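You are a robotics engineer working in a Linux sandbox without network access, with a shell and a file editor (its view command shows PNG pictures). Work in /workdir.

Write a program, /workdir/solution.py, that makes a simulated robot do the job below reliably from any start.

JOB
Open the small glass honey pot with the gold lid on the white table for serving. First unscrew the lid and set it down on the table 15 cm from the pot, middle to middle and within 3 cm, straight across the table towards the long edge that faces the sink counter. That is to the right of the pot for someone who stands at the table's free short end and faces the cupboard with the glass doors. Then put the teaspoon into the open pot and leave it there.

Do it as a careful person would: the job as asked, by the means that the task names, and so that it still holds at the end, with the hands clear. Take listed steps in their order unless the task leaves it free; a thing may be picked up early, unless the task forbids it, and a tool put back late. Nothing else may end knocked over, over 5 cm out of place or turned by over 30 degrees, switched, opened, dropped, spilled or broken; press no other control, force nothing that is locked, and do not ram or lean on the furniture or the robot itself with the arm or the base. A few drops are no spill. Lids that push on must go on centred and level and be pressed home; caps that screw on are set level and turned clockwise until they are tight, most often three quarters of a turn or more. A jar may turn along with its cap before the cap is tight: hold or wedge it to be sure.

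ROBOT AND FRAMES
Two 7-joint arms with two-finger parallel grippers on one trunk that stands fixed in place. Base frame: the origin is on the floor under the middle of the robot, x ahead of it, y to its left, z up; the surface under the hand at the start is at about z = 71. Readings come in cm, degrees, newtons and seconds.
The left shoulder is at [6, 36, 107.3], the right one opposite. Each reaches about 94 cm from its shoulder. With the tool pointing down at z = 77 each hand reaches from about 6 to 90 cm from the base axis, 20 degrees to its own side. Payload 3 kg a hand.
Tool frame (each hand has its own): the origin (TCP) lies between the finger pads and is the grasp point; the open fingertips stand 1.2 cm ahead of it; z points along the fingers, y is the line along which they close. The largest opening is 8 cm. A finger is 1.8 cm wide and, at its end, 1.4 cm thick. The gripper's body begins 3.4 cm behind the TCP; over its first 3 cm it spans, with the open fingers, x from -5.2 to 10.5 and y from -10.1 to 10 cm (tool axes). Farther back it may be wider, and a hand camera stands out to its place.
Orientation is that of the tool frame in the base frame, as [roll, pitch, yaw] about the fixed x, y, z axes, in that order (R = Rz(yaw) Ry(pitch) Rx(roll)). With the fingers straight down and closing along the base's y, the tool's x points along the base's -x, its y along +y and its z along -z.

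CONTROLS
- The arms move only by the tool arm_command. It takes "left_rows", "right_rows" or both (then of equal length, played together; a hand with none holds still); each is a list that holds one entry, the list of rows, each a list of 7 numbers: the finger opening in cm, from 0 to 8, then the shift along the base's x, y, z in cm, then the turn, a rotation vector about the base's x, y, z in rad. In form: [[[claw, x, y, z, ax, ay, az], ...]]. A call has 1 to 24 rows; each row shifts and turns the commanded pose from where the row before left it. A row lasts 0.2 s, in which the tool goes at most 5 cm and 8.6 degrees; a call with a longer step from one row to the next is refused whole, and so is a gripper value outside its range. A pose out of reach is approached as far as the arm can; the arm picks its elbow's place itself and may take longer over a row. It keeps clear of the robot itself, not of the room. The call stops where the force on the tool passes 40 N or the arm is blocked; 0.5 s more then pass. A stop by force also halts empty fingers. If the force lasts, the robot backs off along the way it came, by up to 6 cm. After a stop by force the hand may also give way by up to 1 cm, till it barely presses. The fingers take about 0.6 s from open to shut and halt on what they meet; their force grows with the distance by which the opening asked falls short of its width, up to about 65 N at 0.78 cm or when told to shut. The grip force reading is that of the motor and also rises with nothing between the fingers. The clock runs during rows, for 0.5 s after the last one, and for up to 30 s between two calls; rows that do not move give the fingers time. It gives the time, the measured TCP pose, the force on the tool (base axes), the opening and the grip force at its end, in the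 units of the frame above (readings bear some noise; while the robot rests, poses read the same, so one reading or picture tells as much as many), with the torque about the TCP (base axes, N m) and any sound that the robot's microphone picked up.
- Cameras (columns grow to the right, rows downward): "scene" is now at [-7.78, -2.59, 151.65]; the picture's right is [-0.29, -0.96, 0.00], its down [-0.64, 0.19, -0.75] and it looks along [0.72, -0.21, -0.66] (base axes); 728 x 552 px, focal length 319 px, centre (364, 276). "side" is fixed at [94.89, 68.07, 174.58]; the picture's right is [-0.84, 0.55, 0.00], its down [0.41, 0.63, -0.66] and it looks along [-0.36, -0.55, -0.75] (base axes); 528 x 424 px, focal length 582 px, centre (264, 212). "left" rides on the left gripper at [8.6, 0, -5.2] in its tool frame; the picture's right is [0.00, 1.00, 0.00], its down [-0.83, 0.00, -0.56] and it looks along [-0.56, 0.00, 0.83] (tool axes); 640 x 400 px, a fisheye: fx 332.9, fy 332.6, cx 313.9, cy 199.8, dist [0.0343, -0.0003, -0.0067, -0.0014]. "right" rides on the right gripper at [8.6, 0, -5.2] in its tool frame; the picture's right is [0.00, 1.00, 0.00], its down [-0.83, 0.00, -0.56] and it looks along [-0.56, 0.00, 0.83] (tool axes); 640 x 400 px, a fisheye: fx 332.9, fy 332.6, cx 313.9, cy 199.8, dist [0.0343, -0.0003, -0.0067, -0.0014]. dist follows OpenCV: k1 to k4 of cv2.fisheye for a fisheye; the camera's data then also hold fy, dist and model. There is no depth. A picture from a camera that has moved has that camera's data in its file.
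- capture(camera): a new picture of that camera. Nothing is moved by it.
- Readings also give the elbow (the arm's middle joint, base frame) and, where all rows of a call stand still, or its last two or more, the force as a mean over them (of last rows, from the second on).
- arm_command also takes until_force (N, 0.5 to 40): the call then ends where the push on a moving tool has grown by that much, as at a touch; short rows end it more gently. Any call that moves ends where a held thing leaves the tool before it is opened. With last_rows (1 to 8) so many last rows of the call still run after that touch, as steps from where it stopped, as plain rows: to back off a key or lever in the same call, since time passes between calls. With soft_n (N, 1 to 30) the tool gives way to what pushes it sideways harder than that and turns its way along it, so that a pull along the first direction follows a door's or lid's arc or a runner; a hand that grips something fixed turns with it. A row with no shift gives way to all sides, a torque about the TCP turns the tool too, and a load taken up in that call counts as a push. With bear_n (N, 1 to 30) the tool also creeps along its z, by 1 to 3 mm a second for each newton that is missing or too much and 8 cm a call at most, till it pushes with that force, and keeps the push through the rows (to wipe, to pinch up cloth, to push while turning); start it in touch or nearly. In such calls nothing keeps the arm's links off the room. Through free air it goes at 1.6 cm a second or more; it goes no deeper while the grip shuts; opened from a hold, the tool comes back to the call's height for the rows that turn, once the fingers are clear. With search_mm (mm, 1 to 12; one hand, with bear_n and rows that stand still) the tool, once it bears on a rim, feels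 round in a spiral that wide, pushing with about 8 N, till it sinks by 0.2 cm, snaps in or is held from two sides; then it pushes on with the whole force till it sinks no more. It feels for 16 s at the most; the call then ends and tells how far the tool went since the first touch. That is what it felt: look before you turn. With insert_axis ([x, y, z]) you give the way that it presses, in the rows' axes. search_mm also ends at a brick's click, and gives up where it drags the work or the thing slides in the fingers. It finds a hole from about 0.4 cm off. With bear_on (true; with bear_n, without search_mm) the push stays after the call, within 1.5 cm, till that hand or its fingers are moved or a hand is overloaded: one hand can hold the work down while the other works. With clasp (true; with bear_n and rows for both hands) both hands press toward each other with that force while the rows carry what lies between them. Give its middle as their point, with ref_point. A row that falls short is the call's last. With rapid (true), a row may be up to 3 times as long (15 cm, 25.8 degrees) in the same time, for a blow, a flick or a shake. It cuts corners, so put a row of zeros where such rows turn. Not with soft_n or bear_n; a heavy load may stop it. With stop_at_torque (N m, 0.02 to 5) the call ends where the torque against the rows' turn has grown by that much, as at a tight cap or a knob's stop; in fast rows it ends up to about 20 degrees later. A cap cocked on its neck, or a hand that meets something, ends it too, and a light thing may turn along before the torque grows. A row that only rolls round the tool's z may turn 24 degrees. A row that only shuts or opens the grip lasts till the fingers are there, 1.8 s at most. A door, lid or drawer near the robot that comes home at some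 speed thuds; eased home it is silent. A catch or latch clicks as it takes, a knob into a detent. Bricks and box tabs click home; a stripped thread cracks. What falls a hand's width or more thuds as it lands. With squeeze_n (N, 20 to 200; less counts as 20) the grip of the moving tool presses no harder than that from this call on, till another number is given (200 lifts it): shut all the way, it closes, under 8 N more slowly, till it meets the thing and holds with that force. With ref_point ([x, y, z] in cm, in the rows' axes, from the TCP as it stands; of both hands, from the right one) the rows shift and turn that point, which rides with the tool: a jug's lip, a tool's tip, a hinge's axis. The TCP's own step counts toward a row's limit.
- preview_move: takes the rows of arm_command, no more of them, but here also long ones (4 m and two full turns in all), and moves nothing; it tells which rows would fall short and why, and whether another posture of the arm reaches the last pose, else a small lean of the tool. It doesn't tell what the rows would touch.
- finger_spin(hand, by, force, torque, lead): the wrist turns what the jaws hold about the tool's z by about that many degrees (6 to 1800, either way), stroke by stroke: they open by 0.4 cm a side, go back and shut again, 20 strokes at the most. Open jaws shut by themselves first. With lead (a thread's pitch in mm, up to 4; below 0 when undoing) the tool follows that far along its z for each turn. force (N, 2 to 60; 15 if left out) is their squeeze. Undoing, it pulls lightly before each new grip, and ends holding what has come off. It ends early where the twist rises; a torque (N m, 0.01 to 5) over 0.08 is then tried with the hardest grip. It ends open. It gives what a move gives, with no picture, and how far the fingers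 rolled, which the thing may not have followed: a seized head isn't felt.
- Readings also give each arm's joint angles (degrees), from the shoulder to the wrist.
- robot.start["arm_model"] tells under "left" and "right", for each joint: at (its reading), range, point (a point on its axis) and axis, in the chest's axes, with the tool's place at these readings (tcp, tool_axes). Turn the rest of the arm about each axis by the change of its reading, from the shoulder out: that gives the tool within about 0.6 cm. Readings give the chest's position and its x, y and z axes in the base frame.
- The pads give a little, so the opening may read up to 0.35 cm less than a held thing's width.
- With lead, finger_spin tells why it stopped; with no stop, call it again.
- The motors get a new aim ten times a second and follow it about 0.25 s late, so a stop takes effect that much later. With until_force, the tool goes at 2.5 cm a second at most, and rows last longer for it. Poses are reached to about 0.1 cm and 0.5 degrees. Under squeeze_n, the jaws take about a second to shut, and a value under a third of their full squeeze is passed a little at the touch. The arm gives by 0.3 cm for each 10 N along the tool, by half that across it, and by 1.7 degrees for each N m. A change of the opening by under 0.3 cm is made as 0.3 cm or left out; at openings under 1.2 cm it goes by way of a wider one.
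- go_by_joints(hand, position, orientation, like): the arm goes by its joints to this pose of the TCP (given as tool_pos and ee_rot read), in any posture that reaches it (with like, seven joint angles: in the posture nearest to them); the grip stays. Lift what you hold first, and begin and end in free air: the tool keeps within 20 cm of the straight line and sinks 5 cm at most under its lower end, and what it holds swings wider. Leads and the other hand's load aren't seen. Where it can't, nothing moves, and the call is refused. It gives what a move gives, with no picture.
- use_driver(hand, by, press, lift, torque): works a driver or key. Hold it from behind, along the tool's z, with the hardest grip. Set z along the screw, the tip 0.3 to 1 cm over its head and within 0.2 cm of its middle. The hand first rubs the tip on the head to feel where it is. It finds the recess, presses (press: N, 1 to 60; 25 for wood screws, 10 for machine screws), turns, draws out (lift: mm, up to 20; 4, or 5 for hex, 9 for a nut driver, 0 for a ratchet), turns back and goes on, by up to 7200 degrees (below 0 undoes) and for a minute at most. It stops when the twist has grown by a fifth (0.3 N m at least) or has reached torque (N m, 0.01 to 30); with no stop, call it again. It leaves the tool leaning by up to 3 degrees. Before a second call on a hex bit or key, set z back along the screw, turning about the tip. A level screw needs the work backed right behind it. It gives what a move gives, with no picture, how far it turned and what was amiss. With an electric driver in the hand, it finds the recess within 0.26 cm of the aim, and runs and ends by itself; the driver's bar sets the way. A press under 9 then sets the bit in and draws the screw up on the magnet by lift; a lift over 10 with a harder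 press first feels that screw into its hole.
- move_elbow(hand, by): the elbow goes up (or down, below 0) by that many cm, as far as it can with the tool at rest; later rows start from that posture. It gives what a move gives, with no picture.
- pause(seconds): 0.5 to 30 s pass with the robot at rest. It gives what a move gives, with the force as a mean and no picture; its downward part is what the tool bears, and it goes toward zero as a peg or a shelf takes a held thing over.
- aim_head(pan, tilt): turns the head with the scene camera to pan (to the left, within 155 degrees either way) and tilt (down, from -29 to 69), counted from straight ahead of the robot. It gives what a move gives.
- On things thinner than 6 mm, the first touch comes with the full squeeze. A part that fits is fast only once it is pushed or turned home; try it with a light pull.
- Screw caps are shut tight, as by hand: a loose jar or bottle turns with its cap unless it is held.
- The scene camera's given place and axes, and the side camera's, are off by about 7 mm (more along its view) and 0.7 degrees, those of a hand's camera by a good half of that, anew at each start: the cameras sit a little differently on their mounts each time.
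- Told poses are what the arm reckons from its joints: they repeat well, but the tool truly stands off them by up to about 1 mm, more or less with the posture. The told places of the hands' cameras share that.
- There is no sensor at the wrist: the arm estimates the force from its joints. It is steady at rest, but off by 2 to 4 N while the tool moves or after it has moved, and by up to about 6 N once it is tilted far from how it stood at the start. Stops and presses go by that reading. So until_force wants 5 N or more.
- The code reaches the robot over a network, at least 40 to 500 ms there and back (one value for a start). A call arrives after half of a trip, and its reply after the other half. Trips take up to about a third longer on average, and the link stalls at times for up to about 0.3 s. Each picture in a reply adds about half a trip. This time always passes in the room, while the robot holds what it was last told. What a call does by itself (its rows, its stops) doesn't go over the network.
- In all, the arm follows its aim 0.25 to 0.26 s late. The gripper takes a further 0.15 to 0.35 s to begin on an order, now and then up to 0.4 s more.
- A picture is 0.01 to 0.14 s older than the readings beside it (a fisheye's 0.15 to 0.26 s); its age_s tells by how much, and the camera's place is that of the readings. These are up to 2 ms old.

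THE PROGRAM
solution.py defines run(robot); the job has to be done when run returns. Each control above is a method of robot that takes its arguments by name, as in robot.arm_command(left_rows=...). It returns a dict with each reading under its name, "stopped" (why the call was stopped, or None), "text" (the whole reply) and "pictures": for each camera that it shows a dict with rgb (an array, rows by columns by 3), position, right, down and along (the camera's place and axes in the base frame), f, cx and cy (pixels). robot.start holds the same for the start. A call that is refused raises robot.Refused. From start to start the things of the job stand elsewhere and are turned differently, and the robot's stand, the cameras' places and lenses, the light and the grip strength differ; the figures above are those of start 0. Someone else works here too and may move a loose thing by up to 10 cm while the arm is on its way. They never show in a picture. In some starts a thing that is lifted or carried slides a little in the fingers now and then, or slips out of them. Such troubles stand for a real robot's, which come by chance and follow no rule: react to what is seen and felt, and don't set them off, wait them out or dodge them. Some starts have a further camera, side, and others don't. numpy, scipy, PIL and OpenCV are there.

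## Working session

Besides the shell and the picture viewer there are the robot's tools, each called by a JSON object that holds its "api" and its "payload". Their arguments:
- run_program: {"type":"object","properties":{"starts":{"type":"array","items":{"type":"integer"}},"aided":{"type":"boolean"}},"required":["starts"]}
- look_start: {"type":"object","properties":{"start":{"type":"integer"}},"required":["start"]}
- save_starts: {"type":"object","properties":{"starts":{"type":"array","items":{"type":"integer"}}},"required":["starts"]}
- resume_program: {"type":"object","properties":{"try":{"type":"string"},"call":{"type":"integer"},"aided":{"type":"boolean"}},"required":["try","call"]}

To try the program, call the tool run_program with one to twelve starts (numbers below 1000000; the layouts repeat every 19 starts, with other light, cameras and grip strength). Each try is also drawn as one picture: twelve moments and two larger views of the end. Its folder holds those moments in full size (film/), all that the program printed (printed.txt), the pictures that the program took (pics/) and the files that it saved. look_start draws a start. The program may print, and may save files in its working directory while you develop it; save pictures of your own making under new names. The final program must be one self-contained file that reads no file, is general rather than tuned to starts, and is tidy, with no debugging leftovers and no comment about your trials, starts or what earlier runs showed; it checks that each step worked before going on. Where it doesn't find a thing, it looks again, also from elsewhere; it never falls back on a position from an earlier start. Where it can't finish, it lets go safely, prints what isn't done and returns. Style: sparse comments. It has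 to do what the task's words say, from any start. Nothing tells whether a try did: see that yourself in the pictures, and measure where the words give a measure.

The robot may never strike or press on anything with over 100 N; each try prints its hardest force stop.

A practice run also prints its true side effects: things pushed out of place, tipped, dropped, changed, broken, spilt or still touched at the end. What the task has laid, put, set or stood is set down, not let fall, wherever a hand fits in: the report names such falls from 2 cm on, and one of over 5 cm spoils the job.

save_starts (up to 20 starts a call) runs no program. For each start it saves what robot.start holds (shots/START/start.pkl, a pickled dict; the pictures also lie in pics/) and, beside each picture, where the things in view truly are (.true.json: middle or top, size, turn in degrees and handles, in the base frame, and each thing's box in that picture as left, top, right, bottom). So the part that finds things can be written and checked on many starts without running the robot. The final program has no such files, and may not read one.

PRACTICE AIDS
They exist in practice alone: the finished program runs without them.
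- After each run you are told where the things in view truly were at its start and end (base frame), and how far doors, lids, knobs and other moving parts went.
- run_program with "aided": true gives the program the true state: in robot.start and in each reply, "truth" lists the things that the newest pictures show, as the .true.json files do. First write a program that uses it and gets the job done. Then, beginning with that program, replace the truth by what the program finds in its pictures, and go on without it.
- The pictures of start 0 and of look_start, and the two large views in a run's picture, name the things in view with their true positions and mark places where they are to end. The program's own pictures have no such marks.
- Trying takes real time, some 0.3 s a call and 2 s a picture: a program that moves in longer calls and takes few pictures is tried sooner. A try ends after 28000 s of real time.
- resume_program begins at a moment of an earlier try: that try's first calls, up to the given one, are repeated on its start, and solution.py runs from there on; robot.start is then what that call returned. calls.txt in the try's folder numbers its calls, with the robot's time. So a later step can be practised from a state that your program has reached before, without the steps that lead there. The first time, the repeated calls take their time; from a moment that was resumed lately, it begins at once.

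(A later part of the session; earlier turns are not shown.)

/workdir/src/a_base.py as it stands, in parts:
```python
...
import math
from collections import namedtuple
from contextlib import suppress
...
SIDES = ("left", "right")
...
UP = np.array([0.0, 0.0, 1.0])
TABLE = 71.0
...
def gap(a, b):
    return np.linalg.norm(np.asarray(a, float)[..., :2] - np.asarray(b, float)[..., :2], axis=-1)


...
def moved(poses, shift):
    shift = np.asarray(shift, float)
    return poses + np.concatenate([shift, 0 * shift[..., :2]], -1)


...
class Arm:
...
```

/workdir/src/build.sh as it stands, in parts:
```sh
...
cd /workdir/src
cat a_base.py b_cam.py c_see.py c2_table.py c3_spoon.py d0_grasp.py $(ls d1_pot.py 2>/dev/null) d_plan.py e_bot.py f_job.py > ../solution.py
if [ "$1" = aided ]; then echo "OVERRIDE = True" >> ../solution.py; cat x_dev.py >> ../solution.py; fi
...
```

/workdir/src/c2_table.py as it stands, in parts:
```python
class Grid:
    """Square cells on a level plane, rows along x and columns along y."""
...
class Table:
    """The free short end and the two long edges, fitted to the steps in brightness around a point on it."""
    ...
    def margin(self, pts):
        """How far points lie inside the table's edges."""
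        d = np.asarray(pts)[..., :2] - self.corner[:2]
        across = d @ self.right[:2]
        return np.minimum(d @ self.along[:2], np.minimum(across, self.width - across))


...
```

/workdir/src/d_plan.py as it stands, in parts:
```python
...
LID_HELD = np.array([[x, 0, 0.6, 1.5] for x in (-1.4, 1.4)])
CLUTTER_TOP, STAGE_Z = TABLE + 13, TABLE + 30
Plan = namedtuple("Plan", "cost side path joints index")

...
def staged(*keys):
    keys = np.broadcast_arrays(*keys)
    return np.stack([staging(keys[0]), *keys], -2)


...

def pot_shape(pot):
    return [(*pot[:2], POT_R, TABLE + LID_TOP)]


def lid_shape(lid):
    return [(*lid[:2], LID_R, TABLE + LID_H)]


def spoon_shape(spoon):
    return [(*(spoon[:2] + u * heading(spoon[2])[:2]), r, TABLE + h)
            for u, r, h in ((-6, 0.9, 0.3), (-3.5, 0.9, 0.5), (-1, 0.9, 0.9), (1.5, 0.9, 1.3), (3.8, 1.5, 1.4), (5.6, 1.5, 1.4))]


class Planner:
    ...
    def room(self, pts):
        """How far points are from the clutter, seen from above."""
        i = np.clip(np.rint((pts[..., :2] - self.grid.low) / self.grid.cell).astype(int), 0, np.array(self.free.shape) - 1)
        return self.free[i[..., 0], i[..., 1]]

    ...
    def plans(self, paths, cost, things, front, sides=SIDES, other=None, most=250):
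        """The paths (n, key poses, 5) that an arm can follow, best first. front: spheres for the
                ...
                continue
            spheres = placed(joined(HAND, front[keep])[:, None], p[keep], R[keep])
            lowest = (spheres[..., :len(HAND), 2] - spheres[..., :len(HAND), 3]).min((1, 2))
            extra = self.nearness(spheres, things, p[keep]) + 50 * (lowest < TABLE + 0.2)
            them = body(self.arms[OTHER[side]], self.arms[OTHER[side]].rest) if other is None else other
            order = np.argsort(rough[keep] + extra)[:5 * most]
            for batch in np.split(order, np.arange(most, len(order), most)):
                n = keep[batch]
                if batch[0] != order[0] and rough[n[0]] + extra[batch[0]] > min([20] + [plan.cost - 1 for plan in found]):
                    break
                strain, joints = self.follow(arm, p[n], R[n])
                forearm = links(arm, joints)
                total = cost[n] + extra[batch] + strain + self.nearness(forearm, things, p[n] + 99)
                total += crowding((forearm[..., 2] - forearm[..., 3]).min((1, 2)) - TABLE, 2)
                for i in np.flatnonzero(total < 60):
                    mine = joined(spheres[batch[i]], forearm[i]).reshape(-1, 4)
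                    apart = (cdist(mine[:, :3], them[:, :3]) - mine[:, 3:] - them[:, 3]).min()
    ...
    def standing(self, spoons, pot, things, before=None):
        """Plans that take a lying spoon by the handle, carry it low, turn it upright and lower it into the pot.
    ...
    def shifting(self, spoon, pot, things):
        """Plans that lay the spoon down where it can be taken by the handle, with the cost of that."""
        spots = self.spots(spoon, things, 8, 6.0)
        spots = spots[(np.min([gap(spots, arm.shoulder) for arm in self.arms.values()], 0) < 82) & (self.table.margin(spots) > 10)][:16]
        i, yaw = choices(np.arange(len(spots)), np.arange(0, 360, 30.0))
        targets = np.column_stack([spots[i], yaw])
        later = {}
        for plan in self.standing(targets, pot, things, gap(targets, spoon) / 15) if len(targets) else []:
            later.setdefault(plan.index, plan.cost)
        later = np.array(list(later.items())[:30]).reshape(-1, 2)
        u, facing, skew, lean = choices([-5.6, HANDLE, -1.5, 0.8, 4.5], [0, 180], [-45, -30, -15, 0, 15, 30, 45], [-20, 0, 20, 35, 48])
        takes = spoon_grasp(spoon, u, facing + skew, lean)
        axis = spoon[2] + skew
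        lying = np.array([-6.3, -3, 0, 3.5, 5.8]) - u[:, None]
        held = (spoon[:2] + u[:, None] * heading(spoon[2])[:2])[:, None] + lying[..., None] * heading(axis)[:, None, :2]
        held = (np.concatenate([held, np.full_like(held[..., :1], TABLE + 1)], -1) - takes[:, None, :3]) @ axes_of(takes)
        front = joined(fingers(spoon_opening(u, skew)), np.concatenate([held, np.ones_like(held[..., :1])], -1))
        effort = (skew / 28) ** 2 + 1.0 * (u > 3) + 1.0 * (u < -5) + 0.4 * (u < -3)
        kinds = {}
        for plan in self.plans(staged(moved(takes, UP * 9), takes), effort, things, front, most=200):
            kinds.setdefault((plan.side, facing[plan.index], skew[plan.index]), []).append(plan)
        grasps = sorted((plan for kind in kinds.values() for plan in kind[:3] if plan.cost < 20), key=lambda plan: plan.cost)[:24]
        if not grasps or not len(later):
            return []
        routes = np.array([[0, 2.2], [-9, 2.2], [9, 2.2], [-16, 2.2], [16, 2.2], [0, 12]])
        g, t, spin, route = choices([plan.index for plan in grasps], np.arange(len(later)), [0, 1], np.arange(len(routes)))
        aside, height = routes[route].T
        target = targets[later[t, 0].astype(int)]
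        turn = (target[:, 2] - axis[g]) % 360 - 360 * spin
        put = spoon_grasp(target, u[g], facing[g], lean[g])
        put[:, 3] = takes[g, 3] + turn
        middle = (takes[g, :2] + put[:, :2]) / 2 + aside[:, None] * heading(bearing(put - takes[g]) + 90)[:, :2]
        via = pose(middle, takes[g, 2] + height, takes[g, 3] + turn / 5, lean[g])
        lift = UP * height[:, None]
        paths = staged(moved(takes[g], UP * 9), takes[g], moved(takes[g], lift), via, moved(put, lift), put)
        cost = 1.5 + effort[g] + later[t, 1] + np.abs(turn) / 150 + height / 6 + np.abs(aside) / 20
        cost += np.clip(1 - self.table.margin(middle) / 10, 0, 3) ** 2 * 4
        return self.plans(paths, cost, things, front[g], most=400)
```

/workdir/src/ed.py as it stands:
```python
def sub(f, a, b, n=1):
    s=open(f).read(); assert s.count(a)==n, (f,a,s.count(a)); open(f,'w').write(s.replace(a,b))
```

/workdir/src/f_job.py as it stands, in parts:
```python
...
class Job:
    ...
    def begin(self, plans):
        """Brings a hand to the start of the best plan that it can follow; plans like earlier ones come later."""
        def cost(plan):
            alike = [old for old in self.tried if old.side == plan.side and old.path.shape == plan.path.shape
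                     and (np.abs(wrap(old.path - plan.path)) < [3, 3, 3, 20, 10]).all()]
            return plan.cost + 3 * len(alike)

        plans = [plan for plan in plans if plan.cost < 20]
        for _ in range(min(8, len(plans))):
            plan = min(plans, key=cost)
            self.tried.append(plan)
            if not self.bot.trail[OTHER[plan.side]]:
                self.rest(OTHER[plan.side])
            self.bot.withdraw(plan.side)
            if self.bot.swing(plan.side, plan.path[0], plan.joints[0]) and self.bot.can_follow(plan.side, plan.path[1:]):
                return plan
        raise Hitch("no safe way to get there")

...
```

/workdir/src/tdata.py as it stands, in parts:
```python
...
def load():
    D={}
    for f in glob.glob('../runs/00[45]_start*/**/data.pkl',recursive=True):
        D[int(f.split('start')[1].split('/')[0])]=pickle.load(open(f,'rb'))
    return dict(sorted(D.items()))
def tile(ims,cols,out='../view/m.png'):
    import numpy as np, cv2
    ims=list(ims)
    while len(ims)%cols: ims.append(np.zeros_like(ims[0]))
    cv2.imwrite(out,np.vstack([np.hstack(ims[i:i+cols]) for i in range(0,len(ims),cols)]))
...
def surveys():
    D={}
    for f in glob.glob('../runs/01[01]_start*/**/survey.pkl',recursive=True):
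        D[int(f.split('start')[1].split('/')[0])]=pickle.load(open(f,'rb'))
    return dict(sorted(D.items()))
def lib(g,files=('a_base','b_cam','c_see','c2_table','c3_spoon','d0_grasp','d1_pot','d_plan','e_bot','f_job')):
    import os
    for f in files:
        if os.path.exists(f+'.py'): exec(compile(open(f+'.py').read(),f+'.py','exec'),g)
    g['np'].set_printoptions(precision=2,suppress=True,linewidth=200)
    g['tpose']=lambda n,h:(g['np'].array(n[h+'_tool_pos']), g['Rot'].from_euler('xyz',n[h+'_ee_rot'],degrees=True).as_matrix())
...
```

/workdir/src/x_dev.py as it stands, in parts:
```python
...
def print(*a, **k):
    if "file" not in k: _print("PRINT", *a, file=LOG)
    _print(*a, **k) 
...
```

```bash
cd /workdir/src && nproc && cat tdata.py && cat > t36.py <<'EOF'
import os
os.environ['OMP_NUM_THREADS']='1'; os.environ['OPENBLAS_NUM_THREADS']='1'
from tdata import *
import sys,time
from multiprocessing import Pool
lib(globals())
D=surveys()
cache=pickle.load(open('/tmp/tc.pkl','rb'))
mode=sys.argv[1]
def one(a):
    s,k=a; d=D[s]; rng=np.random.default_rng(s*100+k)
    pot=np.array(d['truth']['honey jar']['centre']); sp=d['truth']['teaspoon']; sp=np.array([*sp['centre'][:2],sp['yaw']])
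    grid=Grid([20,-70],[140,60],.5)
    T=Table.__new__(Table); T.__dict__.update(cache[s][0])
    P=Planner({h:Arm(d['start'],h) for h in SIDES},T,grid,cache[s][1])
    if mode=='j':
        pot=pot+np.append(rng.normal(0,.5,2),0); sp=sp+rng.normal(0,[.5,.5,2])
    goal=pot+15*T.right
    th=pot_shape(pot)+lid_shape(goal)
    if mode=='r':
        for _ in range(1000):
            c=sp[:2]+(pot[:2]-sp[:2])*rng.uniform(0,1)+rng.normal(0,5,2); q=np.array([*c,rng.uniform(-180,180)])
            pts=np.array(spoon_shape(q))
            if T.margin(pts[:,:2]).min()>1 and P.room(pts[:,:2]).min()>0 and all((gap(pts,t)-pts[:,2]-t[2]).min()>0.2 for t in th): break
        sp=q
    A=P.standing(sp[None],pot,th)
    B=[] if A and A[0].cost<5 else P.shifting(sp,pot,th)
    c=min([p.cost for p in A+B]+[99])
    return s,k,c,np.round(sp,1).tolist(),round(float(gap(sp,pot)),1),round(float(gap(sp,goal)),1)
jobs=[(s,k) for s in D for k in range(int(sys.argv[2]))]
with Pool(int(os.environ.get('N',4))) as pool: R=pool.map(one,jobs,1)
for s in D:
    print(s%19,[round(float(r[2]),1) for r in R if r[0]==s])
bad=[r for r in R if r[2]>=20]
print(len(bad),'of',len(R))
for r in bad: print(r)
EOF
time python t36.py j 6; time python t36.py r 10
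```

```text
2
import pickle, glob
def load():
    D={}
    for f in glob.glob('../runs/00[45]_start*/**/data.pkl',recursive=True):
        D[int(f.split('start')[1].split('/')[0])]=pickle.load(open(f,'rb'))
    return dict(sorted(D.items()))
def tile(ims,cols,out='../view/m.png'):
    import numpy as np, cv2
    ims=list(ims)
    while len(ims)%cols: ims.append(np.zeros_like(ims[0]))
    cv2.imwrite(out,np.vstack([np.hstack(ims[i:i+cols]) for i in range(0,len(ims),cols)]))
def u8(im):
    import numpy as np
    return np.clip(im*(230/np.percentile(im,99)),0,255).astype(np.uint8)[...,::-1].copy()
def surveys():
    D={}
    for f in glob.glob('../runs/01[01]_start*/**/survey.pkl',recursive=True):
        D[int(f.split('start')[1].split('/')[0])]=pickle.load(open(f,'rb'))
    return dict(sorted(D.items()))
def lib(g,files=('a_base','b_cam','c_see','c2_table','c3_spoon','d0_grasp','d1_pot','d_plan','e_bot','f_job')):
    import os
    for f in files:
        if os.path.exists(f+'.py'): exec(compile(open(f+'.py').read(),f+'.py','exec'),g)
    g['np'].set_printoptions(precision=2,suppress=True,linewidth=200)
    g['tpose']=lambda n,h:(g['np'].array(n[h+'_tool_pos']), g['Rot'].from_euler('xyz',n[h+'_ee_rot'],degrees=True).as_matrix())
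def views(g,d):
    out=[]
    for h in ('left','right'):
        e=g['mount_error']([(d['start']['pictures'][h],*g['tpose'](d['start'],h)),(d[h],*g['tpose'](d['now'],h))])
        if e is None: print('mount fail',h); e=g['np'].zeros(6)
        out.append(g['shifted'](d[h],*g['tpose'](d['now'],h),e))
    return out+[d['scene']]
def shots(pattern='01[2-9]_start*',tag=None):
    import os
    for f in sorted(glob.glob(f'../runs/{pattern}/data.pkl')):
        for d in pickle.load(open(f,'rb')):
            d['run']=f.split('/')[2]
            if tag is None or tag in d['tag']: yield d
def label(d,text=''):
    import cv2
    im=u8(d['pic']['rgb']); cv2.putText(im,f"{d['run']} {d['n']} {text}",(5,15),0,0.5,(0,255,0),1); return im
0 [4.6, 4.6, 4.9, 4.6, 4.3, 4.6]
1 [6.2, 6.1, 5.5, 5.2, 5.2, 6.3]
2 [6.7, 6.7, 6.7, 6.9, 6.8, 6.9]
3 [6.3, 6.8, 6.6, 6.4, 6.5, 6.6]
4 [3.8, 4.3, 4.9, 3.8, 3.8, 3.8]
6 [2.3, 2.5, 2.4, 2.5, 2.3, 2.4]
7 [4.4, 4.5, 4.5, 4.6, 4.5, 4.6]
8 [4.8, 4.7, 4.7, 4.8, 4.7, 4.7]
9 [3.9, 4.0, 4.3, 4.0, 4.0, 4.2]
10 [8.3, 8.3, 9.2, 9.0, 9.3, 9.3]
11 [1.9, 2.0, 1.8, 1.6, 1.8, 1.9]
12 [9.6, 10.6, 8.6, 8.7, 10.1, 10.0]
13 [8.5, 8.3, 8.9, 8.1, 8.8, 8.4]
14 [8.5, 6.7, 6.5, 8.3, 6.7, 6.7]
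15 [3.0, 2.6, 2.9, 2.4, 3.0, 2.9]
16 [2.1, 2.1, 2.1, 2.2, 2.1, 2.1]
17 [8.8, 8.8, 8.5, 8.8, 8.5, 8.4]
18 [5.4, 5.5, 5.3, 4.7, 5.7, 5.5]
6 [2.7, 2.4, 2.4, 2.4, 2.4, 2.5]
0 of 114
0 [6.6, 8.2, 2.0, 5.9, 1.7, 5.4, 1.5, 4.2, 7.2, 5.2]
1 [6.2, 7.6, 99.0, 5.8, 5.1, 99.0, 10.9, 99.0, 99.0, 5.5]
2 [5.2, 6.3, 5.7, 3.0, 8.1, 5.8, 5.9, 6.3, 2.9, 5.2]
3 [47.4, 99.0, 7.0, 99.0, 99.0, 7.0, 11.1, 99.0, 8.5, 7.9]
4 [1.7, 2.9, 9.1, 5.1, 2.9, 2.8, 5.0, 7.2, 6.0, 8.0]
6 [5.6, 5.3, 5.4, 3.5, 3.8, 3.1, 3.4, 6.5, 8.2, 4.7]
7 [3.7, 6.5, 6.0, 1.7, 2.8, 2.8, 4.7, 4.3, 4.7, 5.0]
8 [2.2, 2.7, 2.0, 4.3, 2.8, 5.5, 6.1, 2.8, 3.1, 7.2]
9 [1.8, 2.8, 6.0, 9.4, 1.9, 3.0, 4.5, 2.2, 3.2, 2.9]
10 [3.2, 99.0, 4.9, 6.5, 99.0, 99.0, 99.0, 2.2, 99.0, 8.1]
11 [4.8, 9.2, 7.5, 5.2, 2.9, 6.6, 3.0, 4.6, 8.8, 5.5]
12 [8.4, 5.5, 12.9, 10.8, 3.4, 8.5, 9.2, 3.4, 99.0, 10.7]
13 [14.3, 8.7, 10.2, 10.3, 9.2, 10.0, 8.6, 4.7, 5.2, 11.8]
14 [5.2, 10.6, 7.7, 7.4, 5.3, 6.7, 5.9, 6.5, 4.7, 7.3]
15 [4.5, 12.0, 8.6, 4.7, 3.7, 6.1, 4.1, 5.4, 5.5, 9.1]
16 [7.7, 5.8, 6.0, 8.9, 2.4, 2.2, 5.4, 5.9, 8.2, 2.0]
17 [8.1, 9.5, 11.1, 35.5, 5.9, 10.9, 9.4, 8.2, 9.0, 10.0]
18 [4.6, 11.0, 99.0, 6.3, 6.9, 8.5, 13.5, 4.6, 3.0, 10.7]
6 [5.0, 5.0, 3.9, 6.0, 6.5, 5.8, 5.5, 5.1, 5.7, 2.3]
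17 of 190
(39, 2, 99, [74.7, 4.1, 144.8], 6.8, 21.7)
(39, 5, 99, [88.4, 17.9, 145.9], 26.2, 41.2)
(39, 7, 99, [86.2, 7.5, -175.9], 18.6, 32.9)
(39, 8, 99, [87.5, 2.1, 118.8], 18.6, 31.6)
(41, 0, np.float64(47.39537973185281), [89.7, 15.8, -11.8], 9.4, 24.0)
(41, 1, 99, [91.0, 20.3, -95.2], 12.9, 27.9)
(41, 3, 99, [82.7, 18.0, -173.3], 6.4, 20.7)
(41, 4, 99, [90.1, 12.1, 81.0], 8.9, 22.3)
(41, 7, 99, [92.0, 15.9, 171.9], 11.5, 26.0)
(48, 1, 99, [94.4, 0.7, -91.4], 10.2, 20.2)
(48, 4, 99, [101.0, 7.5, -97.9], 15.6, 28.8)
(48, 5, 99, [93.4, -1.7, 36.0], 10.8, 18.7)
(48, 6, 99, [98.5, -5.5, -82.9], 17.1, 23.5)
(48, 8, 99, [90.3, 3.4, -105.2], 5.3, 17.5)
(50, 8, 99, [92.1, 10.3, -81.2], 22.0, 27.9)
(55, 3, np.float64(35.54764552430743), [83.5, -0.3, 80.7], 18.7, 22.5)
(56, 2, 99, [64.6, 5.2, -163.5], 7.0, 21.7)
real	1m53.303s
user	3m31.980s
sys	0m9.920s

real	3m40.407s
user	6m49.446s
sys	0m20.057s
```

```bash
cd /workdir/src && cat > t37.py <<'EOF'
from tdata import *
import sys,time,os
lib(globals())
D=surveys()
cache=pickle.load(open('/tmp/tc.pkl','rb'))
cases=[(39,[74.7,4.1,144.8]),(39,[88.4,17.9,145.9]),(39,[86.2,7.5,-175.9]),(39,[87.5,2.1,118.8]),(41,[89.7,15.8,-11.8]),(41,[91.0,20.3,-95.2]),(41,[82.7,18,-173.3]),(41,[90.1,12.1,81]),(48,[90.3,3.4,-105.2]),(50,[92.1,10.3,-81.2]),(55,[83.5,-.3,80.7]),(56,[64.6,5.2,-163.5])]
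ims=[]
for s,sp in cases:
    d=D[s]; sp=np.array(sp)
    pot=np.array(d['truth']['honey jar']['centre'])
    grid=Grid([20,-70],[140,60],.5)
    T=Table.__new__(Table); T.__dict__.update(cache[s][0])
    P=Planner({h:Arm(d['start'],h) for h in SIDES},T,grid,cache[s][1])
    goal=pot+15*T.right
    print(s,pot,sp,goal, T.margin(sp), P.room(sp[:2]))
    th=pot_shape(pot)+lid_shape(goal)
    orig=P.plans
    def spy(paths,cost,things,front,*a,**k):
        r=orig(paths,cost,things,front,*a,**k)
        print('   plans',paths.shape,len(r),[ (p.side[0],round(float(p.cost),1)) for p in r[:8]], np.round(r[0].path[2],1) if r else '')
        return r
    P.plans=spy
    B=P.shifting(sp,pot,th)
    im=np.zeros(grid.xy.shape[:2]+(3,),np.uint8); im[T.margin(grid.xy)>0]=200; im[cache[s][1]]=(0,0,200)
    for t in th+spoon_shape(sp): im[gap(grid.xy,t)<t[2]]=(200,0,0)
    ims.append(im[::-1,::-1].copy())
tile(ims,4)
EOF
python t37.py
```

```text
39 [69.   0.4 75.8] [ 74.7   4.1 144.8] [ 58.39 -10.21  75.8 ] 14.414213562373101 31.65406271587613
   plans (3264, 8, 5) 485 [('l', 2.7), ('r', 3.1), ('l', 3.4), ('r', 3.4), ('r', 3.6), ('r', 3.6), ('r', 3.6), ('r', 3.7)] [79.5 13.  72.5 30.  35. ]
   plans (350, 3, 5) 293 [('l', 25.2), ('l', 25.3), ('l', 25.4), ('l', 25.4), ('l', 25.5), ('l', 25.9), ('l', 26.1), ('r', 26.2)] [ 70.9   7.   72.5 294.8  48. ]
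39 [69.   0.4 75.8] [ 88.4  17.9 145.9] [ 58.39 -10.21  75.8 ] 9.907759774216387 27.198484809834994
   plans (3264, 8, 5) 480 [('l', 2.2), ('l', 2.9), ('l', 3.5), ('l', 3.5), ('l', 3.9), ('r', 3.9), ('l', 4.3), ('r', 4.4)] [79.5 13.  72.5 30.  35. ]
   plans (350, 3, 5) 53 [('l', 0.1), ('l', 0.3), ('l', 0.3), ('l', 0.6), ('l', 0.6), ('l', 0.6), ('l', 0.7), ('l', 0.9)] [ 87.5  18.5  72.5 325.9  48. ]
   plans (8640, 7, 5) 0 [] 
39 [69.   0.4 75.8] [  86.2    7.5 -175.9] [ 58.39 -10.21  75.8 ] 18.817305217166886 22.738858928247925
   plans (3264, 8, 5) 480 [('l', 2.4), ('l', 3.0), ('r', 3.2), ('l', 3.7), ('l', 3.7), ('r', 3.7), ('r', 3.8), ('r', 3.9)] [79.5 13.  72.5 30.  35. ]
   plans (350, 3, 5) 41 [('l', 1.0), ('l', 1.3), ('l', 1.3), ('l', 1.4), ('l', 1.9), ('l', 2.1), ('l', 2.2), ('l', 2.4)] [82.1  7.2 72.4  4.1 20. ]
   plans (6120, 7, 5) 0 [] 
39 [69.   0.4 75.8] [ 87.5   2.1 118.8] [ 58.39 -10.21  75.8 ] 21.716443020031733 18.77204738618265
   plans (3264, 8, 5) 452 [('l', 2.7), ('r', 2.9), ('l', 3.4), ('r', 3.4), ('r', 3.4), ('r', 3.5), ('r', 3.6), ('r', 3.6)] [79.5 13.  72.5 30.  35. ]
   plans (350, 3, 5) 8 [('l', 1.1), ('l', 1.5), ('l', 3.1), ('l', 3.6), ('l', 6.2), ('l', 9.1), ('l', 29.3), ('l', 30.2)] [ 85.2   6.3  72.5 298.8  48. ]
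   plans (2160, 7, 5) 0 [] 
41 [81.2 11.8 75.8] [ 89.7  15.8 -11.8] [70.59  1.19 75.8 ] 10.161165235168157 9.129703349613008
   plans (3264, 8, 5) 724 [('r', 3.9), ('r', 4.1), ('r', 4.2), ('r', 4.3), ('r', 4.4), ('r', 4.4), ('r', 4.4), ('r', 4.4)] [ 63.1  -3.   72.5 180.   35. ]
   plans (350, 3, 5) 69 [('l', 29.7), ('l', 30.3), ('l', 30.5), ('l', 31.4), ('l', 31.6), ('l', 32.5), ('l', 32.8), ('l', 33.1)] [ 85.5  16.9  72.5 -56.8  48. ]
41 [81.2 11.8 75.8] [ 91.   20.3 -95.2] [70.59  1.19 75.8 ] 6.0599459042861845 10.5862523283024
   plans (3264, 8, 5) 723 [('r', 4.2), ('r', 4.4), ('r', 4.4), ('r', 4.6), ('r', 4.7), ('r', 4.7), ('r', 4.7), ('r', 4.7)] [ 63.1  -3.   72.5 180.   35. ]
   plans (350, 3, 5) 0 [] 
41 [81.2 11.8 75.8] [  82.7   18.  -173.3] [70.59  1.19 75.8 ] 13.555277784863586 16.348076824970764
   plans (3264, 8, 5) 747 [('r', 3.7), ('r', 3.8), ('r', 3.9), ('r', 4.1), ('r', 4.2), ('r', 4.2), ('r', 4.2), ('r', 4.2)] [ 63.1  -3.   72.5 180.   35. ]
   plans (350, 3, 5) 143 [('l', 26.4), ('l', 27.2), ('l', 27.3), ('l', 27.6), ('l', 27.9), ('l', 27.9), ('l', 28.0), ('l', 28.0)] [77.9 17.5 72.5 -8.3 48. ]
41 [81.2 11.8 75.8] [90.1 12.1 81. ] [70.59  1.19 75.8 ] 12.49461761308377 7.54987562112089
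   plans (3264, 8, 5) 731 [('r', 3.8), ('r', 4.0), ('r', 4.1), ('r', 4.2), ('r', 4.2), ('r', 4.3), ('r', 4.3), ('r', 4.3)] [ 63.1  -3.   72.5 180.   35. ]
   plans (350, 3, 5) 0 [] 
48 [85.5  5.7 75.8] [  90.3    3.4 -105.2] [74.99 -5.   75.8 ] 18.276111564415334 19.465882636488796
   plans (3264, 8, 5) 465 [('r', 3.8), ('r', 3.9), ('r', 3.9), ('r', 3.9), ('r', 4.0), ('r', 4.0), ('r', 4.0), ('r', 4.0)] [ 63.1  -9.   72.5 180.   35. ]
   plans (350, 3, 5) 0 [] 
50 [74.9 24.1 75.8] [ 92.1  10.3 -81.2] [64.29 13.49 75.8 ] 12.595836943965745 10.538404810405298
   plans (3264, 8, 5) 258 [('l', 4.1), ('l', 4.1), ('l', 4.2), ('l', 4.3), ('l', 4.4), ('l', 4.5), ('l', 4.5), ('l', 4.6)] [79.5  7.  72.5 30.  35. ]
   plans (350, 3, 5) 0 [] 
55 [64.9  1.7 75.8] [83.5 -0.3 80.7] [ 65.03 -13.3   75.8 ] 10.162237406398097 1.0
   plans (3264, 8, 5) 504 [('r', 3.5), ('l', 3.9), ('r', 3.9), ('r', 3.9), ('r', 4.0), ('r', 4.1), ('r', 4.1), ('r', 4.2)] [ 73.5 -13.   72.5 330.   35. ]
   plans (350, 3, 5) 37 [('r', 25.4), ('r', 25.7), ('r', 27.2), ('r', 27.8), ('r', 28.2), ('r', 28.3), ('r', 29.0), ('r', 29.3)] [82.5 -6.1 72.5 80.7 48. ]
56 [62.1 -1.4 75.8] [  64.6    5.2 -163.5] [ 62.1 -16.4  75.8] 10.4 7.807764064044152
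   plans (3264, 8, 5) 433 [('r', 4.2), ('r', 4.2), ('r', 4.3), ('r', 4.3), ('r', 4.5), ('r', 4.5), ('r', 4.5), ('r', 4.5)] [ 53.  -22.9  72.5 270.   35. ]
   plans (350, 3, 5) 345 [('r', 25.9), ('l', 25.9), ('r', 26.4), ('l', 26.4), ('l', 27.0), ('r', 27.0), ('r', 27.1), ('l', 27.1)] [  68.9    6.5   72.4 -163.5  -20. ]
```

View /workdir/view/m.png

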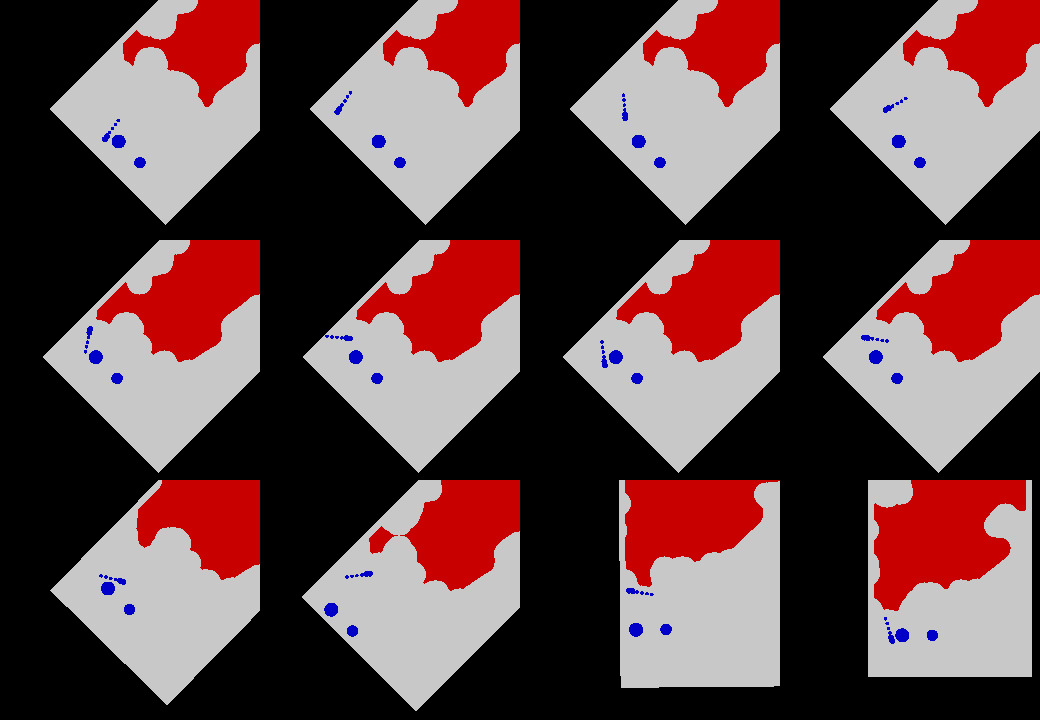

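```bash
cd /workdir/src && python - <<'EOF'
from ed import sub
sub('d_plan.py','''        later = {}
        for plan in self.standing(targets, pot, things, gap(targets, spoon) / 15) if len(targets) else []:
            later.setdefault(plan.index, plan.cost)
        later = np.array(list(later.items())[:30]).reshape(-1, 2)
''','''        later = self.standing(targets, pot, things, gap(targets, spoon) / 15) if len(targets) else []
        later = varied(varied(later, 1, lambda plan: plan.index), 6, lambda plan: yaw[plan.index])[:48]
''')
sub('d_plan.py','''        kinds = {}
        for plan in self.plans(staged(moved(takes, UP * 9), takes), effort, things, front, most=200):
            kinds.setdefault((plan.side, facing[plan.index], skew[plan.index]), []).append(plan)
        grasps = sorted((plan for kind in kinds.values() for plan in kind[:3] if plan.cost < 20), key=lambda plan: plan.cost)[:24]
        if not grasps or not len(later):
            return []
''','''        grasps = self.plans(staged(moved(takes, UP * 9), takes), effort, things, front, most=200)
        grasps = varied(grasps, 3, lambda plan: (plan.side, facing[plan.index], skew[plan.index]))[:24]
        if not grasps or not later:
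            return []
''')
sub('d_plan.py','''        target = targets[later[t, 0].astype(int)]
''','''        target = targets[[plan.index for plan in later]][t]
''')
sub('d_plan.py','''effort[g] + later[t, 1] + np.abs(turn)''','''effort[g] + np.array([plan.cost for plan in later])[t] + np.abs(turn)''')
sub('d_plan.py','''def pot_shape(pot):''','''def varied(plans, count, kind):
    """The usable plans, at most so many of each kind."""
    seen, kept = Counter(), []
    for plan in plans:
        seen[kind(plan)] += 1
        if seen[kind(plan)] <= count and plan.cost < USABLE:
            kept.append(plan)
    return kept


def pot_shape(pot):''')
sub('d_plan.py','''CLUTTER_TOP, STAGE_Z = TABLE + 13, TABLE + 30
''','''CLUTTER_TOP, STAGE_Z, USABLE = TABLE + 13, TABLE + 30, 20.0
''')
sub('d_plan.py','''min([20] + [plan.cost - 1''','''min([USABLE] + [plan.cost - 1''')
sub('f_job.py','''if plan.cost < 20]''','''if plan.cost < USABLE]''')
sub('a_base.py','''from collections import namedtuple''','''from collections import Counter, namedtuple''')
EOF
python t37.py | grep -A3 '^39'; python t6.py s > /tmp/new3_costs.txt; paste -d'\n' <(grep stand /tmp/new2_costs.txt) <(grep stand /tmp/new3_costs.txt) | grep shift | sed 's/stand.*| //' | cut -c1-200
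```

```text
39 [69.   0.4 75.8] [ 74.7   4.1 144.8] [ 58.39 -10.21  75.8 ] 14.414213562373101 31.65406271587613
   plans (3264, 8, 5) 485 [('l', 2.7), ('r', 3.1), ('l', 3.4), ('r', 3.4), ('r', 3.6), ('r', 3.6), ('r', 3.6), ('r', 3.7)] [79.5 13.  72.5 30.  35. ]
   plans (350, 3, 5) 293 [('l', 25.2), ('l', 25.3), ('l', 25.4), ('l', 25.4), ('l', 25.5), ('l', 25.9), ('l', 26.1), ('r', 26.2)] [ 70.9   7.   72.5 294.8  48. ]
39 [69.   0.4 75.8] [ 88.4  17.9 145.9] [ 58.39 -10.21  75.8 ] 9.907759774216387 27.198484809834994
   plans (3264, 8, 5) 480 [('l', 2.2), ('l', 2.9), ('l', 3.5), ('l', 3.5), ('l', 3.9), ('r', 3.9), ('l', 4.3), ('r', 4.4)] [79.5 13.  72.5 30.  35. ]
   plans (350, 3, 5) 53 [('l', 0.1), ('l', 0.3), ('l', 0.3), ('l', 0.6), ('l', 0.6), ('l', 0.6), ('l', 0.7), ('l', 0.9)] [ 87.5  18.5  72.5 325.9  48. ]
   plans (13824, 7, 5) 297 [('l', 10.4), ('l', 10.4), ('l', 10.4), ('l', 10.5), ('l', 10.5), ('l', 10.7), ('l', 10.8), ('l', 10.9)] [ 88.1  18.2  72.4 160.9 -20. ]
39 [69.   0.4 75.8] [  86.2    7.5 -175.9] [ 58.39 -10.21  75.8 ] 18.817305217166886 22.738858928247925
   plans (3264, 8, 5) 480 [('l', 2.4), ('l', 3.0), ('r', 3.2), ('l', 3.7), ('l', 3.7), ('r', 3.7), ('r', 3.8), ('r', 3.9)] [79.5 13.  72.5 30.  35. ]
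   plans (350, 3, 5) 41 [('l', 1.0), ('l', 1.3), ('l', 1.3), ('l', 1.4), ('l', 1.9), ('l', 2.1), ('l', 2.2), ('l', 2.4)] [82.1  7.2 72.4  4.1 20. ]
   plans (9792, 7, 5) 301 [('l', 9.4), ('l', 9.7), ('l', 10.2), ('l', 10.4), ('l', 10.4), ('l', 10.6), ('l', 10.7), ('l', 10.7)] [85.5  7.4 72.5  4.1 35. ]
39 [69.   0.4 75.8] [ 87.5   2.1 118.8] [ 58.39 -10.21  75.8 ] 21.716443020031733 18.77204738618265
   plans (3264, 8, 5) 452 [('l', 2.7), ('r', 2.9), ('l', 3.4), ('r', 3.4), ('r', 3.4), ('r', 3.5), ('r', 3.6), ('r', 3.6)] [79.5 13.  72.5 30.  35. ]
   plans (350, 3, 5) 8 [('l', 1.1), ('l', 1.5), ('l', 3.1), ('l', 3.6), ('l', 6.2), ('l', 9.1), ('l', 29.3), ('l', 30.2)] [ 85.2   6.3  72.5 298.8  48. ]
   plans (3456, 7, 5) 119 [('l', 11.2), ('l', 11.8), ('l', 12.5), ('l', 13.1), ('l', 13.2), ('l', 13.4), ('l', 13.5), ('l', 13.8)] [ 85.2   6.3  72.5 298.8  48. ]
0 shift t 2.7 right c 4.5 q [ 34.  64. -10.  78.  27.  20. -23.] [ 77.47   1.74  72.44 263.   -20.  ] [ 76.08  -3.53  74.64 210.   -20.  ]
0 shift t 3.2 right c 4.5 q [ 34.  64. -10.  78.  27.  20. -23.] [ 77.47   1.74  72.44 263.   -20.  ] [ 76.08  -3.53  74.64 210.   -20.  ]
1 shift t 1.5 left c 5.5 q [ 14.  70.   4.  64. -58.  33. -89.] [83.56 14.13 72.5  51.   35.  ] [83.74 15.42 74.7  30.   35.  ]
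1 shift t 1.9 left c 5.5 q [ 14.  70.   4.  64. -58.  33. -89.] [83.56 14.13 72.5  51.   35.  ] [83.74 15.42 74.7  30.   35.  ]
2 shift t 2.2 right c 6.9 q [  13.   76.   22.   48.  -24.   80. -179.] [  81.8    -4.     72.44 -124.    -20.  ] [ 71.32  -8.82  74.64  30.   -20.  ]
2 shift t 2.7 right c 6.9 q [  13.   76.   22.   48.  -24.   80. -179.] [  81.8    -4.     72.44 -124.    -20.  ] [ 71.32  -8.82  74.64  30.   -20.  ]
3 shift t 2.5 left c 8.9 q [19. 57.  7. 89. 53. 56. 44.] [ 89.78  28.11  72.47 -47.    48.  ] [  59.89   -1.45   84.47 -120.     48.  ]
3 shift t 3.2 left c 8.9 q [19. 57.  7. 89. 53. 56. 44.] [ 89.78  28.11  72.47 -47.    48.  ] [  59.89   -1.45   84.47 -120.     48.  ]
7 shift t 3.0 left c 4.5 q [ 24.  57.  -1.  84.   2.  39. -98.] [75.21  8.97 72.2  52.    0.  ] [70.6   8.31 74.4  60.    0.  ]
7 shift t 3.9 left c 4.5 q [ 24.  57.  -1.  84.   2.  39. -98.] [75.21  8.97 72.2  52.    0.  ] [70.6   8.31 74.4  60.    0.  ]
8 shift t 2.7 left c 4.8 q [16. 73. -8. 53.  9. 54. 38.] [ 77.56  25.21  72.2  164.     0.  ] [ 81.7   20.25  74.4  210.     0.  ]
8 shift t 3.6 left c 4.8 q [16. 73. -8. 53.  9. 54. 38.] [ 77.56  25.21  72.2  164.     0.  ] [ 81.7   20.25  74.4  210.     0.  ]
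10 shift t 1.3 right c 9.0 q [ 31.  78. -17.  47. -16.  72. -58.] [ 84.99  -5.76  72.5  382.    35.  ] [ 77.   -16.55  74.7  270.    35.  ]
10 shift t 1.4 right c 9.0 q [ 31.  78. -17.  47. -16.  72. -58.] [ 84.99  -5.76  72.5  382.    35.  ] [ 77.   -16.55  74.7  270.    35.  ]
12 shift t 1.4 left c 8.8 q [  33.   76.   -1.   50.  -23.   47. -103.] [ 87.29  19.87  72.44 -28.    20.  ] [76.08 -3.53 74.64 30.   20.  ]
12 shift t 1.6 left c 8.8 q [  33.   76.   -1.   50.  -23.   47. -103.] [ 87.29  19.87  72.44 -28.    20.  ] [76.08 -3.53 74.64 30.   20.  ]
13 shift t 2.3 left c 8.2 q [ 7. 78. -4. 47. 46. 61. 71.] [ 85.46  25.19  72.5  -78.    35.  ] [ 83.    20.15  74.7  -90.    35.  ]
13 shift t 3.2 left c 8.2 q [ 7. 78. -4. 47. 46. 61. 71.] [ 85.46  25.19  72.5  -78.    35.  ] [ 83.    20.15  74.7  -90.    35.  ]
14 shift t 1.6 left c 6.9 q [   2.   74.   15.   52.    5.   62. -116.] [ 80.27   4.88  72.44 110.   -20.  ] [ 79.03  18.52  74.64  60.   -20.  ]
14 shift t 1.9 left c 6.9 q [   2.   74.   15.   52.    5.   62. -116.] [ 80.27   4.88  72.44 110.   -20.  ] [ 79.03  18.52  74.64  60.   -20.  ]
17 shift t 2.6 left c 8.5 q [ 32.  44.  11. 114. 108.  30.  26.] [ 76.95   5.16  72.47 257.    48.  ] [ 47.    -7.91  84.47 270.    48.  ]
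17 shift t 3.7 left c 8.5 q [ 32.  44.  11. 114. 108.  30.  26.] [ 76.95   5.16  72.47 257.    48.  ] [ 47.    -7.91  84.47 270.    48.  ]
18 shift t 4.2 right c 7.8 q [ 48.  41. -10. 121. -91.  38. -25.] [ 57.9   12.59  72.47 -12.    48.  ] [ 53.44  -9.26  74.67 -30.    48.  ]
18 shift t 4.7 right c 7.8 q [ 48.  41. -10. 121. -91.  38. -25.] [ 57.9   12.59  72.47 -12.    48.  ] [ 53.44  -9.26  74.67 -30.    48.  ]
```

```bash
cd /workdir/src && cat t30.py; echo ------; cat t17.py; echo -----; cat x_dev.py; ls ../runs | sed 's/_start.*//' | sort | uniq -c
```

```text
from tdata import *
import sys
lib(globals())
A=[d for d in shots(sys.argv[1],sys.argv[2])][int(sys.argv[3]):int(sys.argv[4])]
ims=[]
for d in A:
    pic=d['pic']; pot=d['truth']['honey jar'][:2]
    c=project(pic,np.append(pot,TABLE+8)).astype(int)
    im=np.pad(u8(pic['rgb']),((100,100),(100,100),(0,0)))[c[1]:c[1]+200,c[0]:c[0]+200]
    im=cv2.resize(im,None,fx=2,fy=2,interpolation=cv2.INTER_CUBIC)
    cv2.putText(im,f"{d['run'][9:]} {d['n']} {spoon_in_pot(pic,pot):.2f}",(5,15),0,0.5,(0,255,0),1)
    ims.append(im)
tile(ims,4)
------
import re,glob,sys,numpy as np
np.set_printoptions(precision=2,suppress=True,linewidth=200)
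T={True:[],False:[]}; C={True:[],False:[]}
for f in sorted(glob.glob(f'../runs/{sys.argv[1]}/log.txt')):
    L=open(f).read().split('\n'); mode=None
    for i,l in enumerate(L):
        if 'captu' in l: mode='close'; n=l.split()[0]
        if l.startswith('spoons_in'): mode='find'
        if l.startswith('spoon_near'):
            t=re.findall(r'array\(\[([^\]]*)\]',l)
            if len(t)<2: continue
            s,tr=[np.array([float(x) for x in k.split(',')]) for k in t]; sc=float(re.search(r'float\d+\(([-\d.e]+)\)',l).group(1))
            ok=np.hypot(*(s[:2]-tr[:2]))<1.5 and abs((s[2]-tr[3]+180)%360-180)<12
            (T if mode=='find' else C)[bool(ok)].append((round(sc,2),f.split('/')[2],n,s.tolist(),tr.tolist()))
for name,D in (('find',T),('close',C)):
    print(name,'true',len(D[True]),[x[0] for x in sorted(D[True])][:20]); [print('  ',x) for x in sorted(D[True])[:4]]
    print(name,'false',len(D[False]),[x[0] for x in sorted(D[False])][-20:]); [print('  ',x) for x in sorted(D[False])[-8:]]
-----


import pickle, time
np.set_printoptions(precision=2, suppress=True, linewidth=220)
LOG = open("log.txt", "w")
DATA = []
TRUTH = {}
def log(*a):
    print(*a, file=LOG); LOG.flush()
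_print = print
def print(*a, **k):
    if "file" not in k: _print("PRINT", *a, file=LOG)
    _print(*a, **k) 
def true(name):
    t = TRUTH.get(name)
    return None if t is None else np.array([*t["centre"], t["yaw"], t["tilt"]])
N = [0]
_call = Bot.call
def call(self, name, **args):
    r = _call(self, name, **args); N[0] += 1
    for t in r.get("truth", []):
        if "centre" in t: TRUTH[t["name"]] = t
    side = args.get("hand") or ("left" if "left_rows" in args else "right" if "right_rows" in args else args.get("camera"))
    msg = f"{N[0]} {self.now['clock']:.0f}s {name[:5]} {side}"
    if side in SIDES and name != "capture":
        rows = args.get(side + "_rows")
        msg += f" n{len(rows[0]) if rows else ''} {self.place(side)} w {self.read(side, 'gripper_width')} F {self.read(side, 'contact_force')} q {np.round(self.read(side, 'joint angles'))}"
    if name == "preview_move":
        msg = msg[:24] + ("" if "every row is in reach" in r["text"] else " PREVIEW " + r["text"][:400])
    if r.get("stopped"): msg += " STOP " + r["stopped"][:110]
    for k in r:
        if "sound" in k or "hear" in k: msg += f" SOUND {r[k]}"
    log("   ", msg)
    return r
Bot.call = call
_pic = Bot.picture
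def picture(self, side):
    import sys
    pic = _pic(self, side)
    names = [sys._getframe(k).f_code.co_name for k in range(1, 7)]
    pic["n"] = N[0]
    DATA.append(dict(n=N[0], tag=[n for n in names if n not in ("wrapper", "<listcomp>", "<genexpr>")][:3], side=side, pic=pic, frame=self.frame(side), claw=self.claw[side],
                     truth={k: true(k) for k in ("honey jar", "lid", "teaspoon")}))
    return pic
Bot.picture = picture
def traced(owner, name, show=lambda r: r):
    f = getattr(owner, name) if not isinstance(owner, dict) else owner[name]
    def wrapper(*a, **k):
        t = time.process_time()
        r = f(*a, **k)
        log(f"{name} ({time.process_time() - t:.1f}s) ->", show(r))
        return r
    owner.__setitem__(name, wrapper) if isinstance(owner, dict) else setattr(owner, name, wrapper)
if OVERRIDE:
    POT_SURE = STANDING_SURE = HELD_SURE = 0.5
    def pot_near(pic, guess, reach, rings=None):
        t = true("honey jar"); return t[:2], float(gap(t, guess) < reach)
    def spoon_in_pot(pic, pot):
        t = true("teaspoon"); return float(gap(t, pot) < 3 and t[2] > 74)
    def spoon_held(pic, p, R):
        c = R.T @ (true("teaspoon")[:3] - p)
        g = lattice((3, 0.05), (50, 0.5)).reshape(-1, 2)
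        d = np.linalg.norm(held_point([0, 0, 0.68], g[:, 0], g[:, 1]) - c, axis=1)
        return g[d.argmin()], float(d.min() < 1)
G = globals()
traced(G, "pot_near", lambda r: (r, true("honey jar")))
traced(G, "spoon_in_pot", lambda r: (r, true("teaspoon")))
traced(G, "spoon_held")
traced(G, "spoon_near", lambda r: (r, true("teaspoon")))
traced(G, "spoons_in", lambda r: [(round(float(s), 2), v) for s, v in r[:3]])
traced(Job, "lid_in", lambda r: (r, true("lid")))
traced(Job, "begin", lambda r: f"{r.side} cost {r.cost:.1f} {r.index} {np.round(r.path[1:], 1).tolist()}")
for n in ("opening", "unscrewing", "lid_carry", "shifting"):
    if n != "unscrewing": traced(Planner, n, lambda r: [round(float(p[0]), 1) for p in r[:3]])
_go = Bot.go
def go(self, side, *keys, **k):
    pull = k.get("step") == 0.22
    T = lambda: self.read(OTHER[side], "contact_force")[2] - self.read(side, "contact_force")[2]
    t = T()
    _go(self, side, *keys, **k)
    if pull: log(f"pull {T() - t:.1f}")
Bot.go = go
_run = run
def run(robot):
    try:
        _run(robot)
    finally:
        log("END", {k: true(k) for k in ("honey jar", "lid", "teaspoon")})
        pickle.dump(DATA, open("data.pkl", "wb"))
      1 002
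      1 003
     10 004
      9 005
      1 006
      6 007
      8 008
      5 009
     10 010
      9 011
      1 012
      9 013
     11 014
     12 015
     12 016
     12 017
     12 018
     12 019
     12 024
      1 025
```

```bash
cd /workdir/src && python t30.py 024_start3045 views_of_pot 0 12 && grep -h spoon_in_pot ../runs/0*/log.txt | sed -E 's/.*float(32|64)\(([-0-9.]+)\).*array\(\[(.*)\]\).*/\2 \3/' | awk '{printf "%.2f %s\n",$1,$4}' | tr '\n' ';' | cut -c1-3000
```

```text
0.00 (0.0,;0.00 (1.0,;0.00 (0.0,;0.00 (0.0,;0.00 (1.0,;0.00 (0.0,;0.00 (0.0,;0.00 (0.0,;0.00 (0.0,;0.00 (0.0,;0.00 (0.0,;0.00 (0.0,;0.00 (0.0,;0.00 (0.0,;0.00 (0.0,;0.00 (0.0,;0.00 (1.0,;0.00 (0.0,;0.00 (1.0,;0.00 (0.0,;0.00 (1.0,;0.00 (0.0,;0.00 (0.0,;0.00 (1.0,;0.00 (0.0,;0.00 (0.0,;0.00 (1.0,;0.00 (0.0,;0.00 (1.0,;0.00 (0.0,;0.00 (0.0,;0.26 5.4,;0.70 5.4,;0.47 ,;0.51 78.2,;0.34 ,;0.47 78.2,;0.48 15.1,;0.20 78.2,;0.61 78.2,;0.74 78.2,;0.32 78.2,;0.41 78.2,;0.32 78.2,;0.34 78.2,;0.40 78.2,;0.53 78.2,;0.10 71.8,;0.17 71.8,;0.30 71.8,;0.33 71.8,;0.28 78.3,;0.78 78.3,;0.31 78.2,;0.74 78.2,;0.29 78.2,;0.57 78.2,;0.30 78.2,;0.50 78.2,;0.23 ,;0.52 ,;0.30 -0.4,;0.57 -0.4,;0.33 78.2,;0.43 78.3,;0.49 78.3,;0.86 78.3,;0.28 78.2,;0.82 78.2,;0.54 78.2,;0.72 78.2,;0.02 0.7,;0.39 0.7,;0.16 0.7,;0.37 0.7,;0.04 0.7,;0.26 0.7,;0.12 0.7,;0.42 0.7,;0.20 78.2,;0.49 78.2,;0.88 78.2,;0.28 78.2,;0.25 78.2,;0.52 78.2,;0.74 78.2,;0.78 -15.6,;0.16 -3.9,;0.83 -3.9,;0.19 -13.4,;0.39 -13.4,;0.46 -13.4,;0.49 -13.4,;0.40 -13.4,;0.82 -13.4,;0.19 ,;0.72 ,;0.07 78.2,;0.84 78.2,;0.52 78.2,;0.37 78.2,;0.73 78.2,;0.21 78.2,;0.58 78.2,;0.72 78.2,;0.56 13.1,;0.16 13.1,;0.83 13.1,;0.60 78.2,;0.51 78.2,;0.23 78.2,;0.66 78.2,;0.46 -6.7,;0.89 -6.7,;0.54 78.3,;0.41 78.3,;0.73 78.3,;0.10 78.2,;0.45 78.2,;0.50 78.2,;0.79 78.2,;0.24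 78.2,;0.64 78.2,;0.37 78.1,;0.49 78.1,;0.52 78.1,;0.67 78.1,;0.24 78.2,;0.50 78.2,;0.73 78.2,;0.55 78.2,;0.36 78.2,;0.82 78.2,;0.54 78.2,;0.49 78.2,;0.52 78.2,;0.74 78.2,;0.12 78.2,;0.54 78.2,;0.69 78.2,;0.44 78.2,;0.41 78.2,;0.66 78.2,;0.32 78.3,;0.21 78.3,;0.29 78.3,;0.28 78.3,;0.29 78.3,;0.39 78.3,;0.44 78.3,;0.41 78.3,;0.39 78.3,;0.28 78.3,;0.29 78.3,;0.27 78.3,;0.43 78.3,;0.47 78.3,;0.47 78.3,;0.38 78.3,;0.48 78.3,;0.27 78.3,;0.45 78.1,;0.82 78.1,;0.19 78.2,;0.83 78.2,;0.55 78.2,;0.27 78.2,;0.66 78.2,;0.29 78.2,;0.56 78.2,;0.66 78.2,;0.56 1.3,;0.49 1.3,;0.64 1.3,;0.04 78.1,;0.85 78.1,;0.16 78.2,;0.68 78.2,;0.42 78.2,;0.28 78.2,;0.77 78.2,;0.16 7.1,;0.76 7.1,;0.88 78.2,;
```

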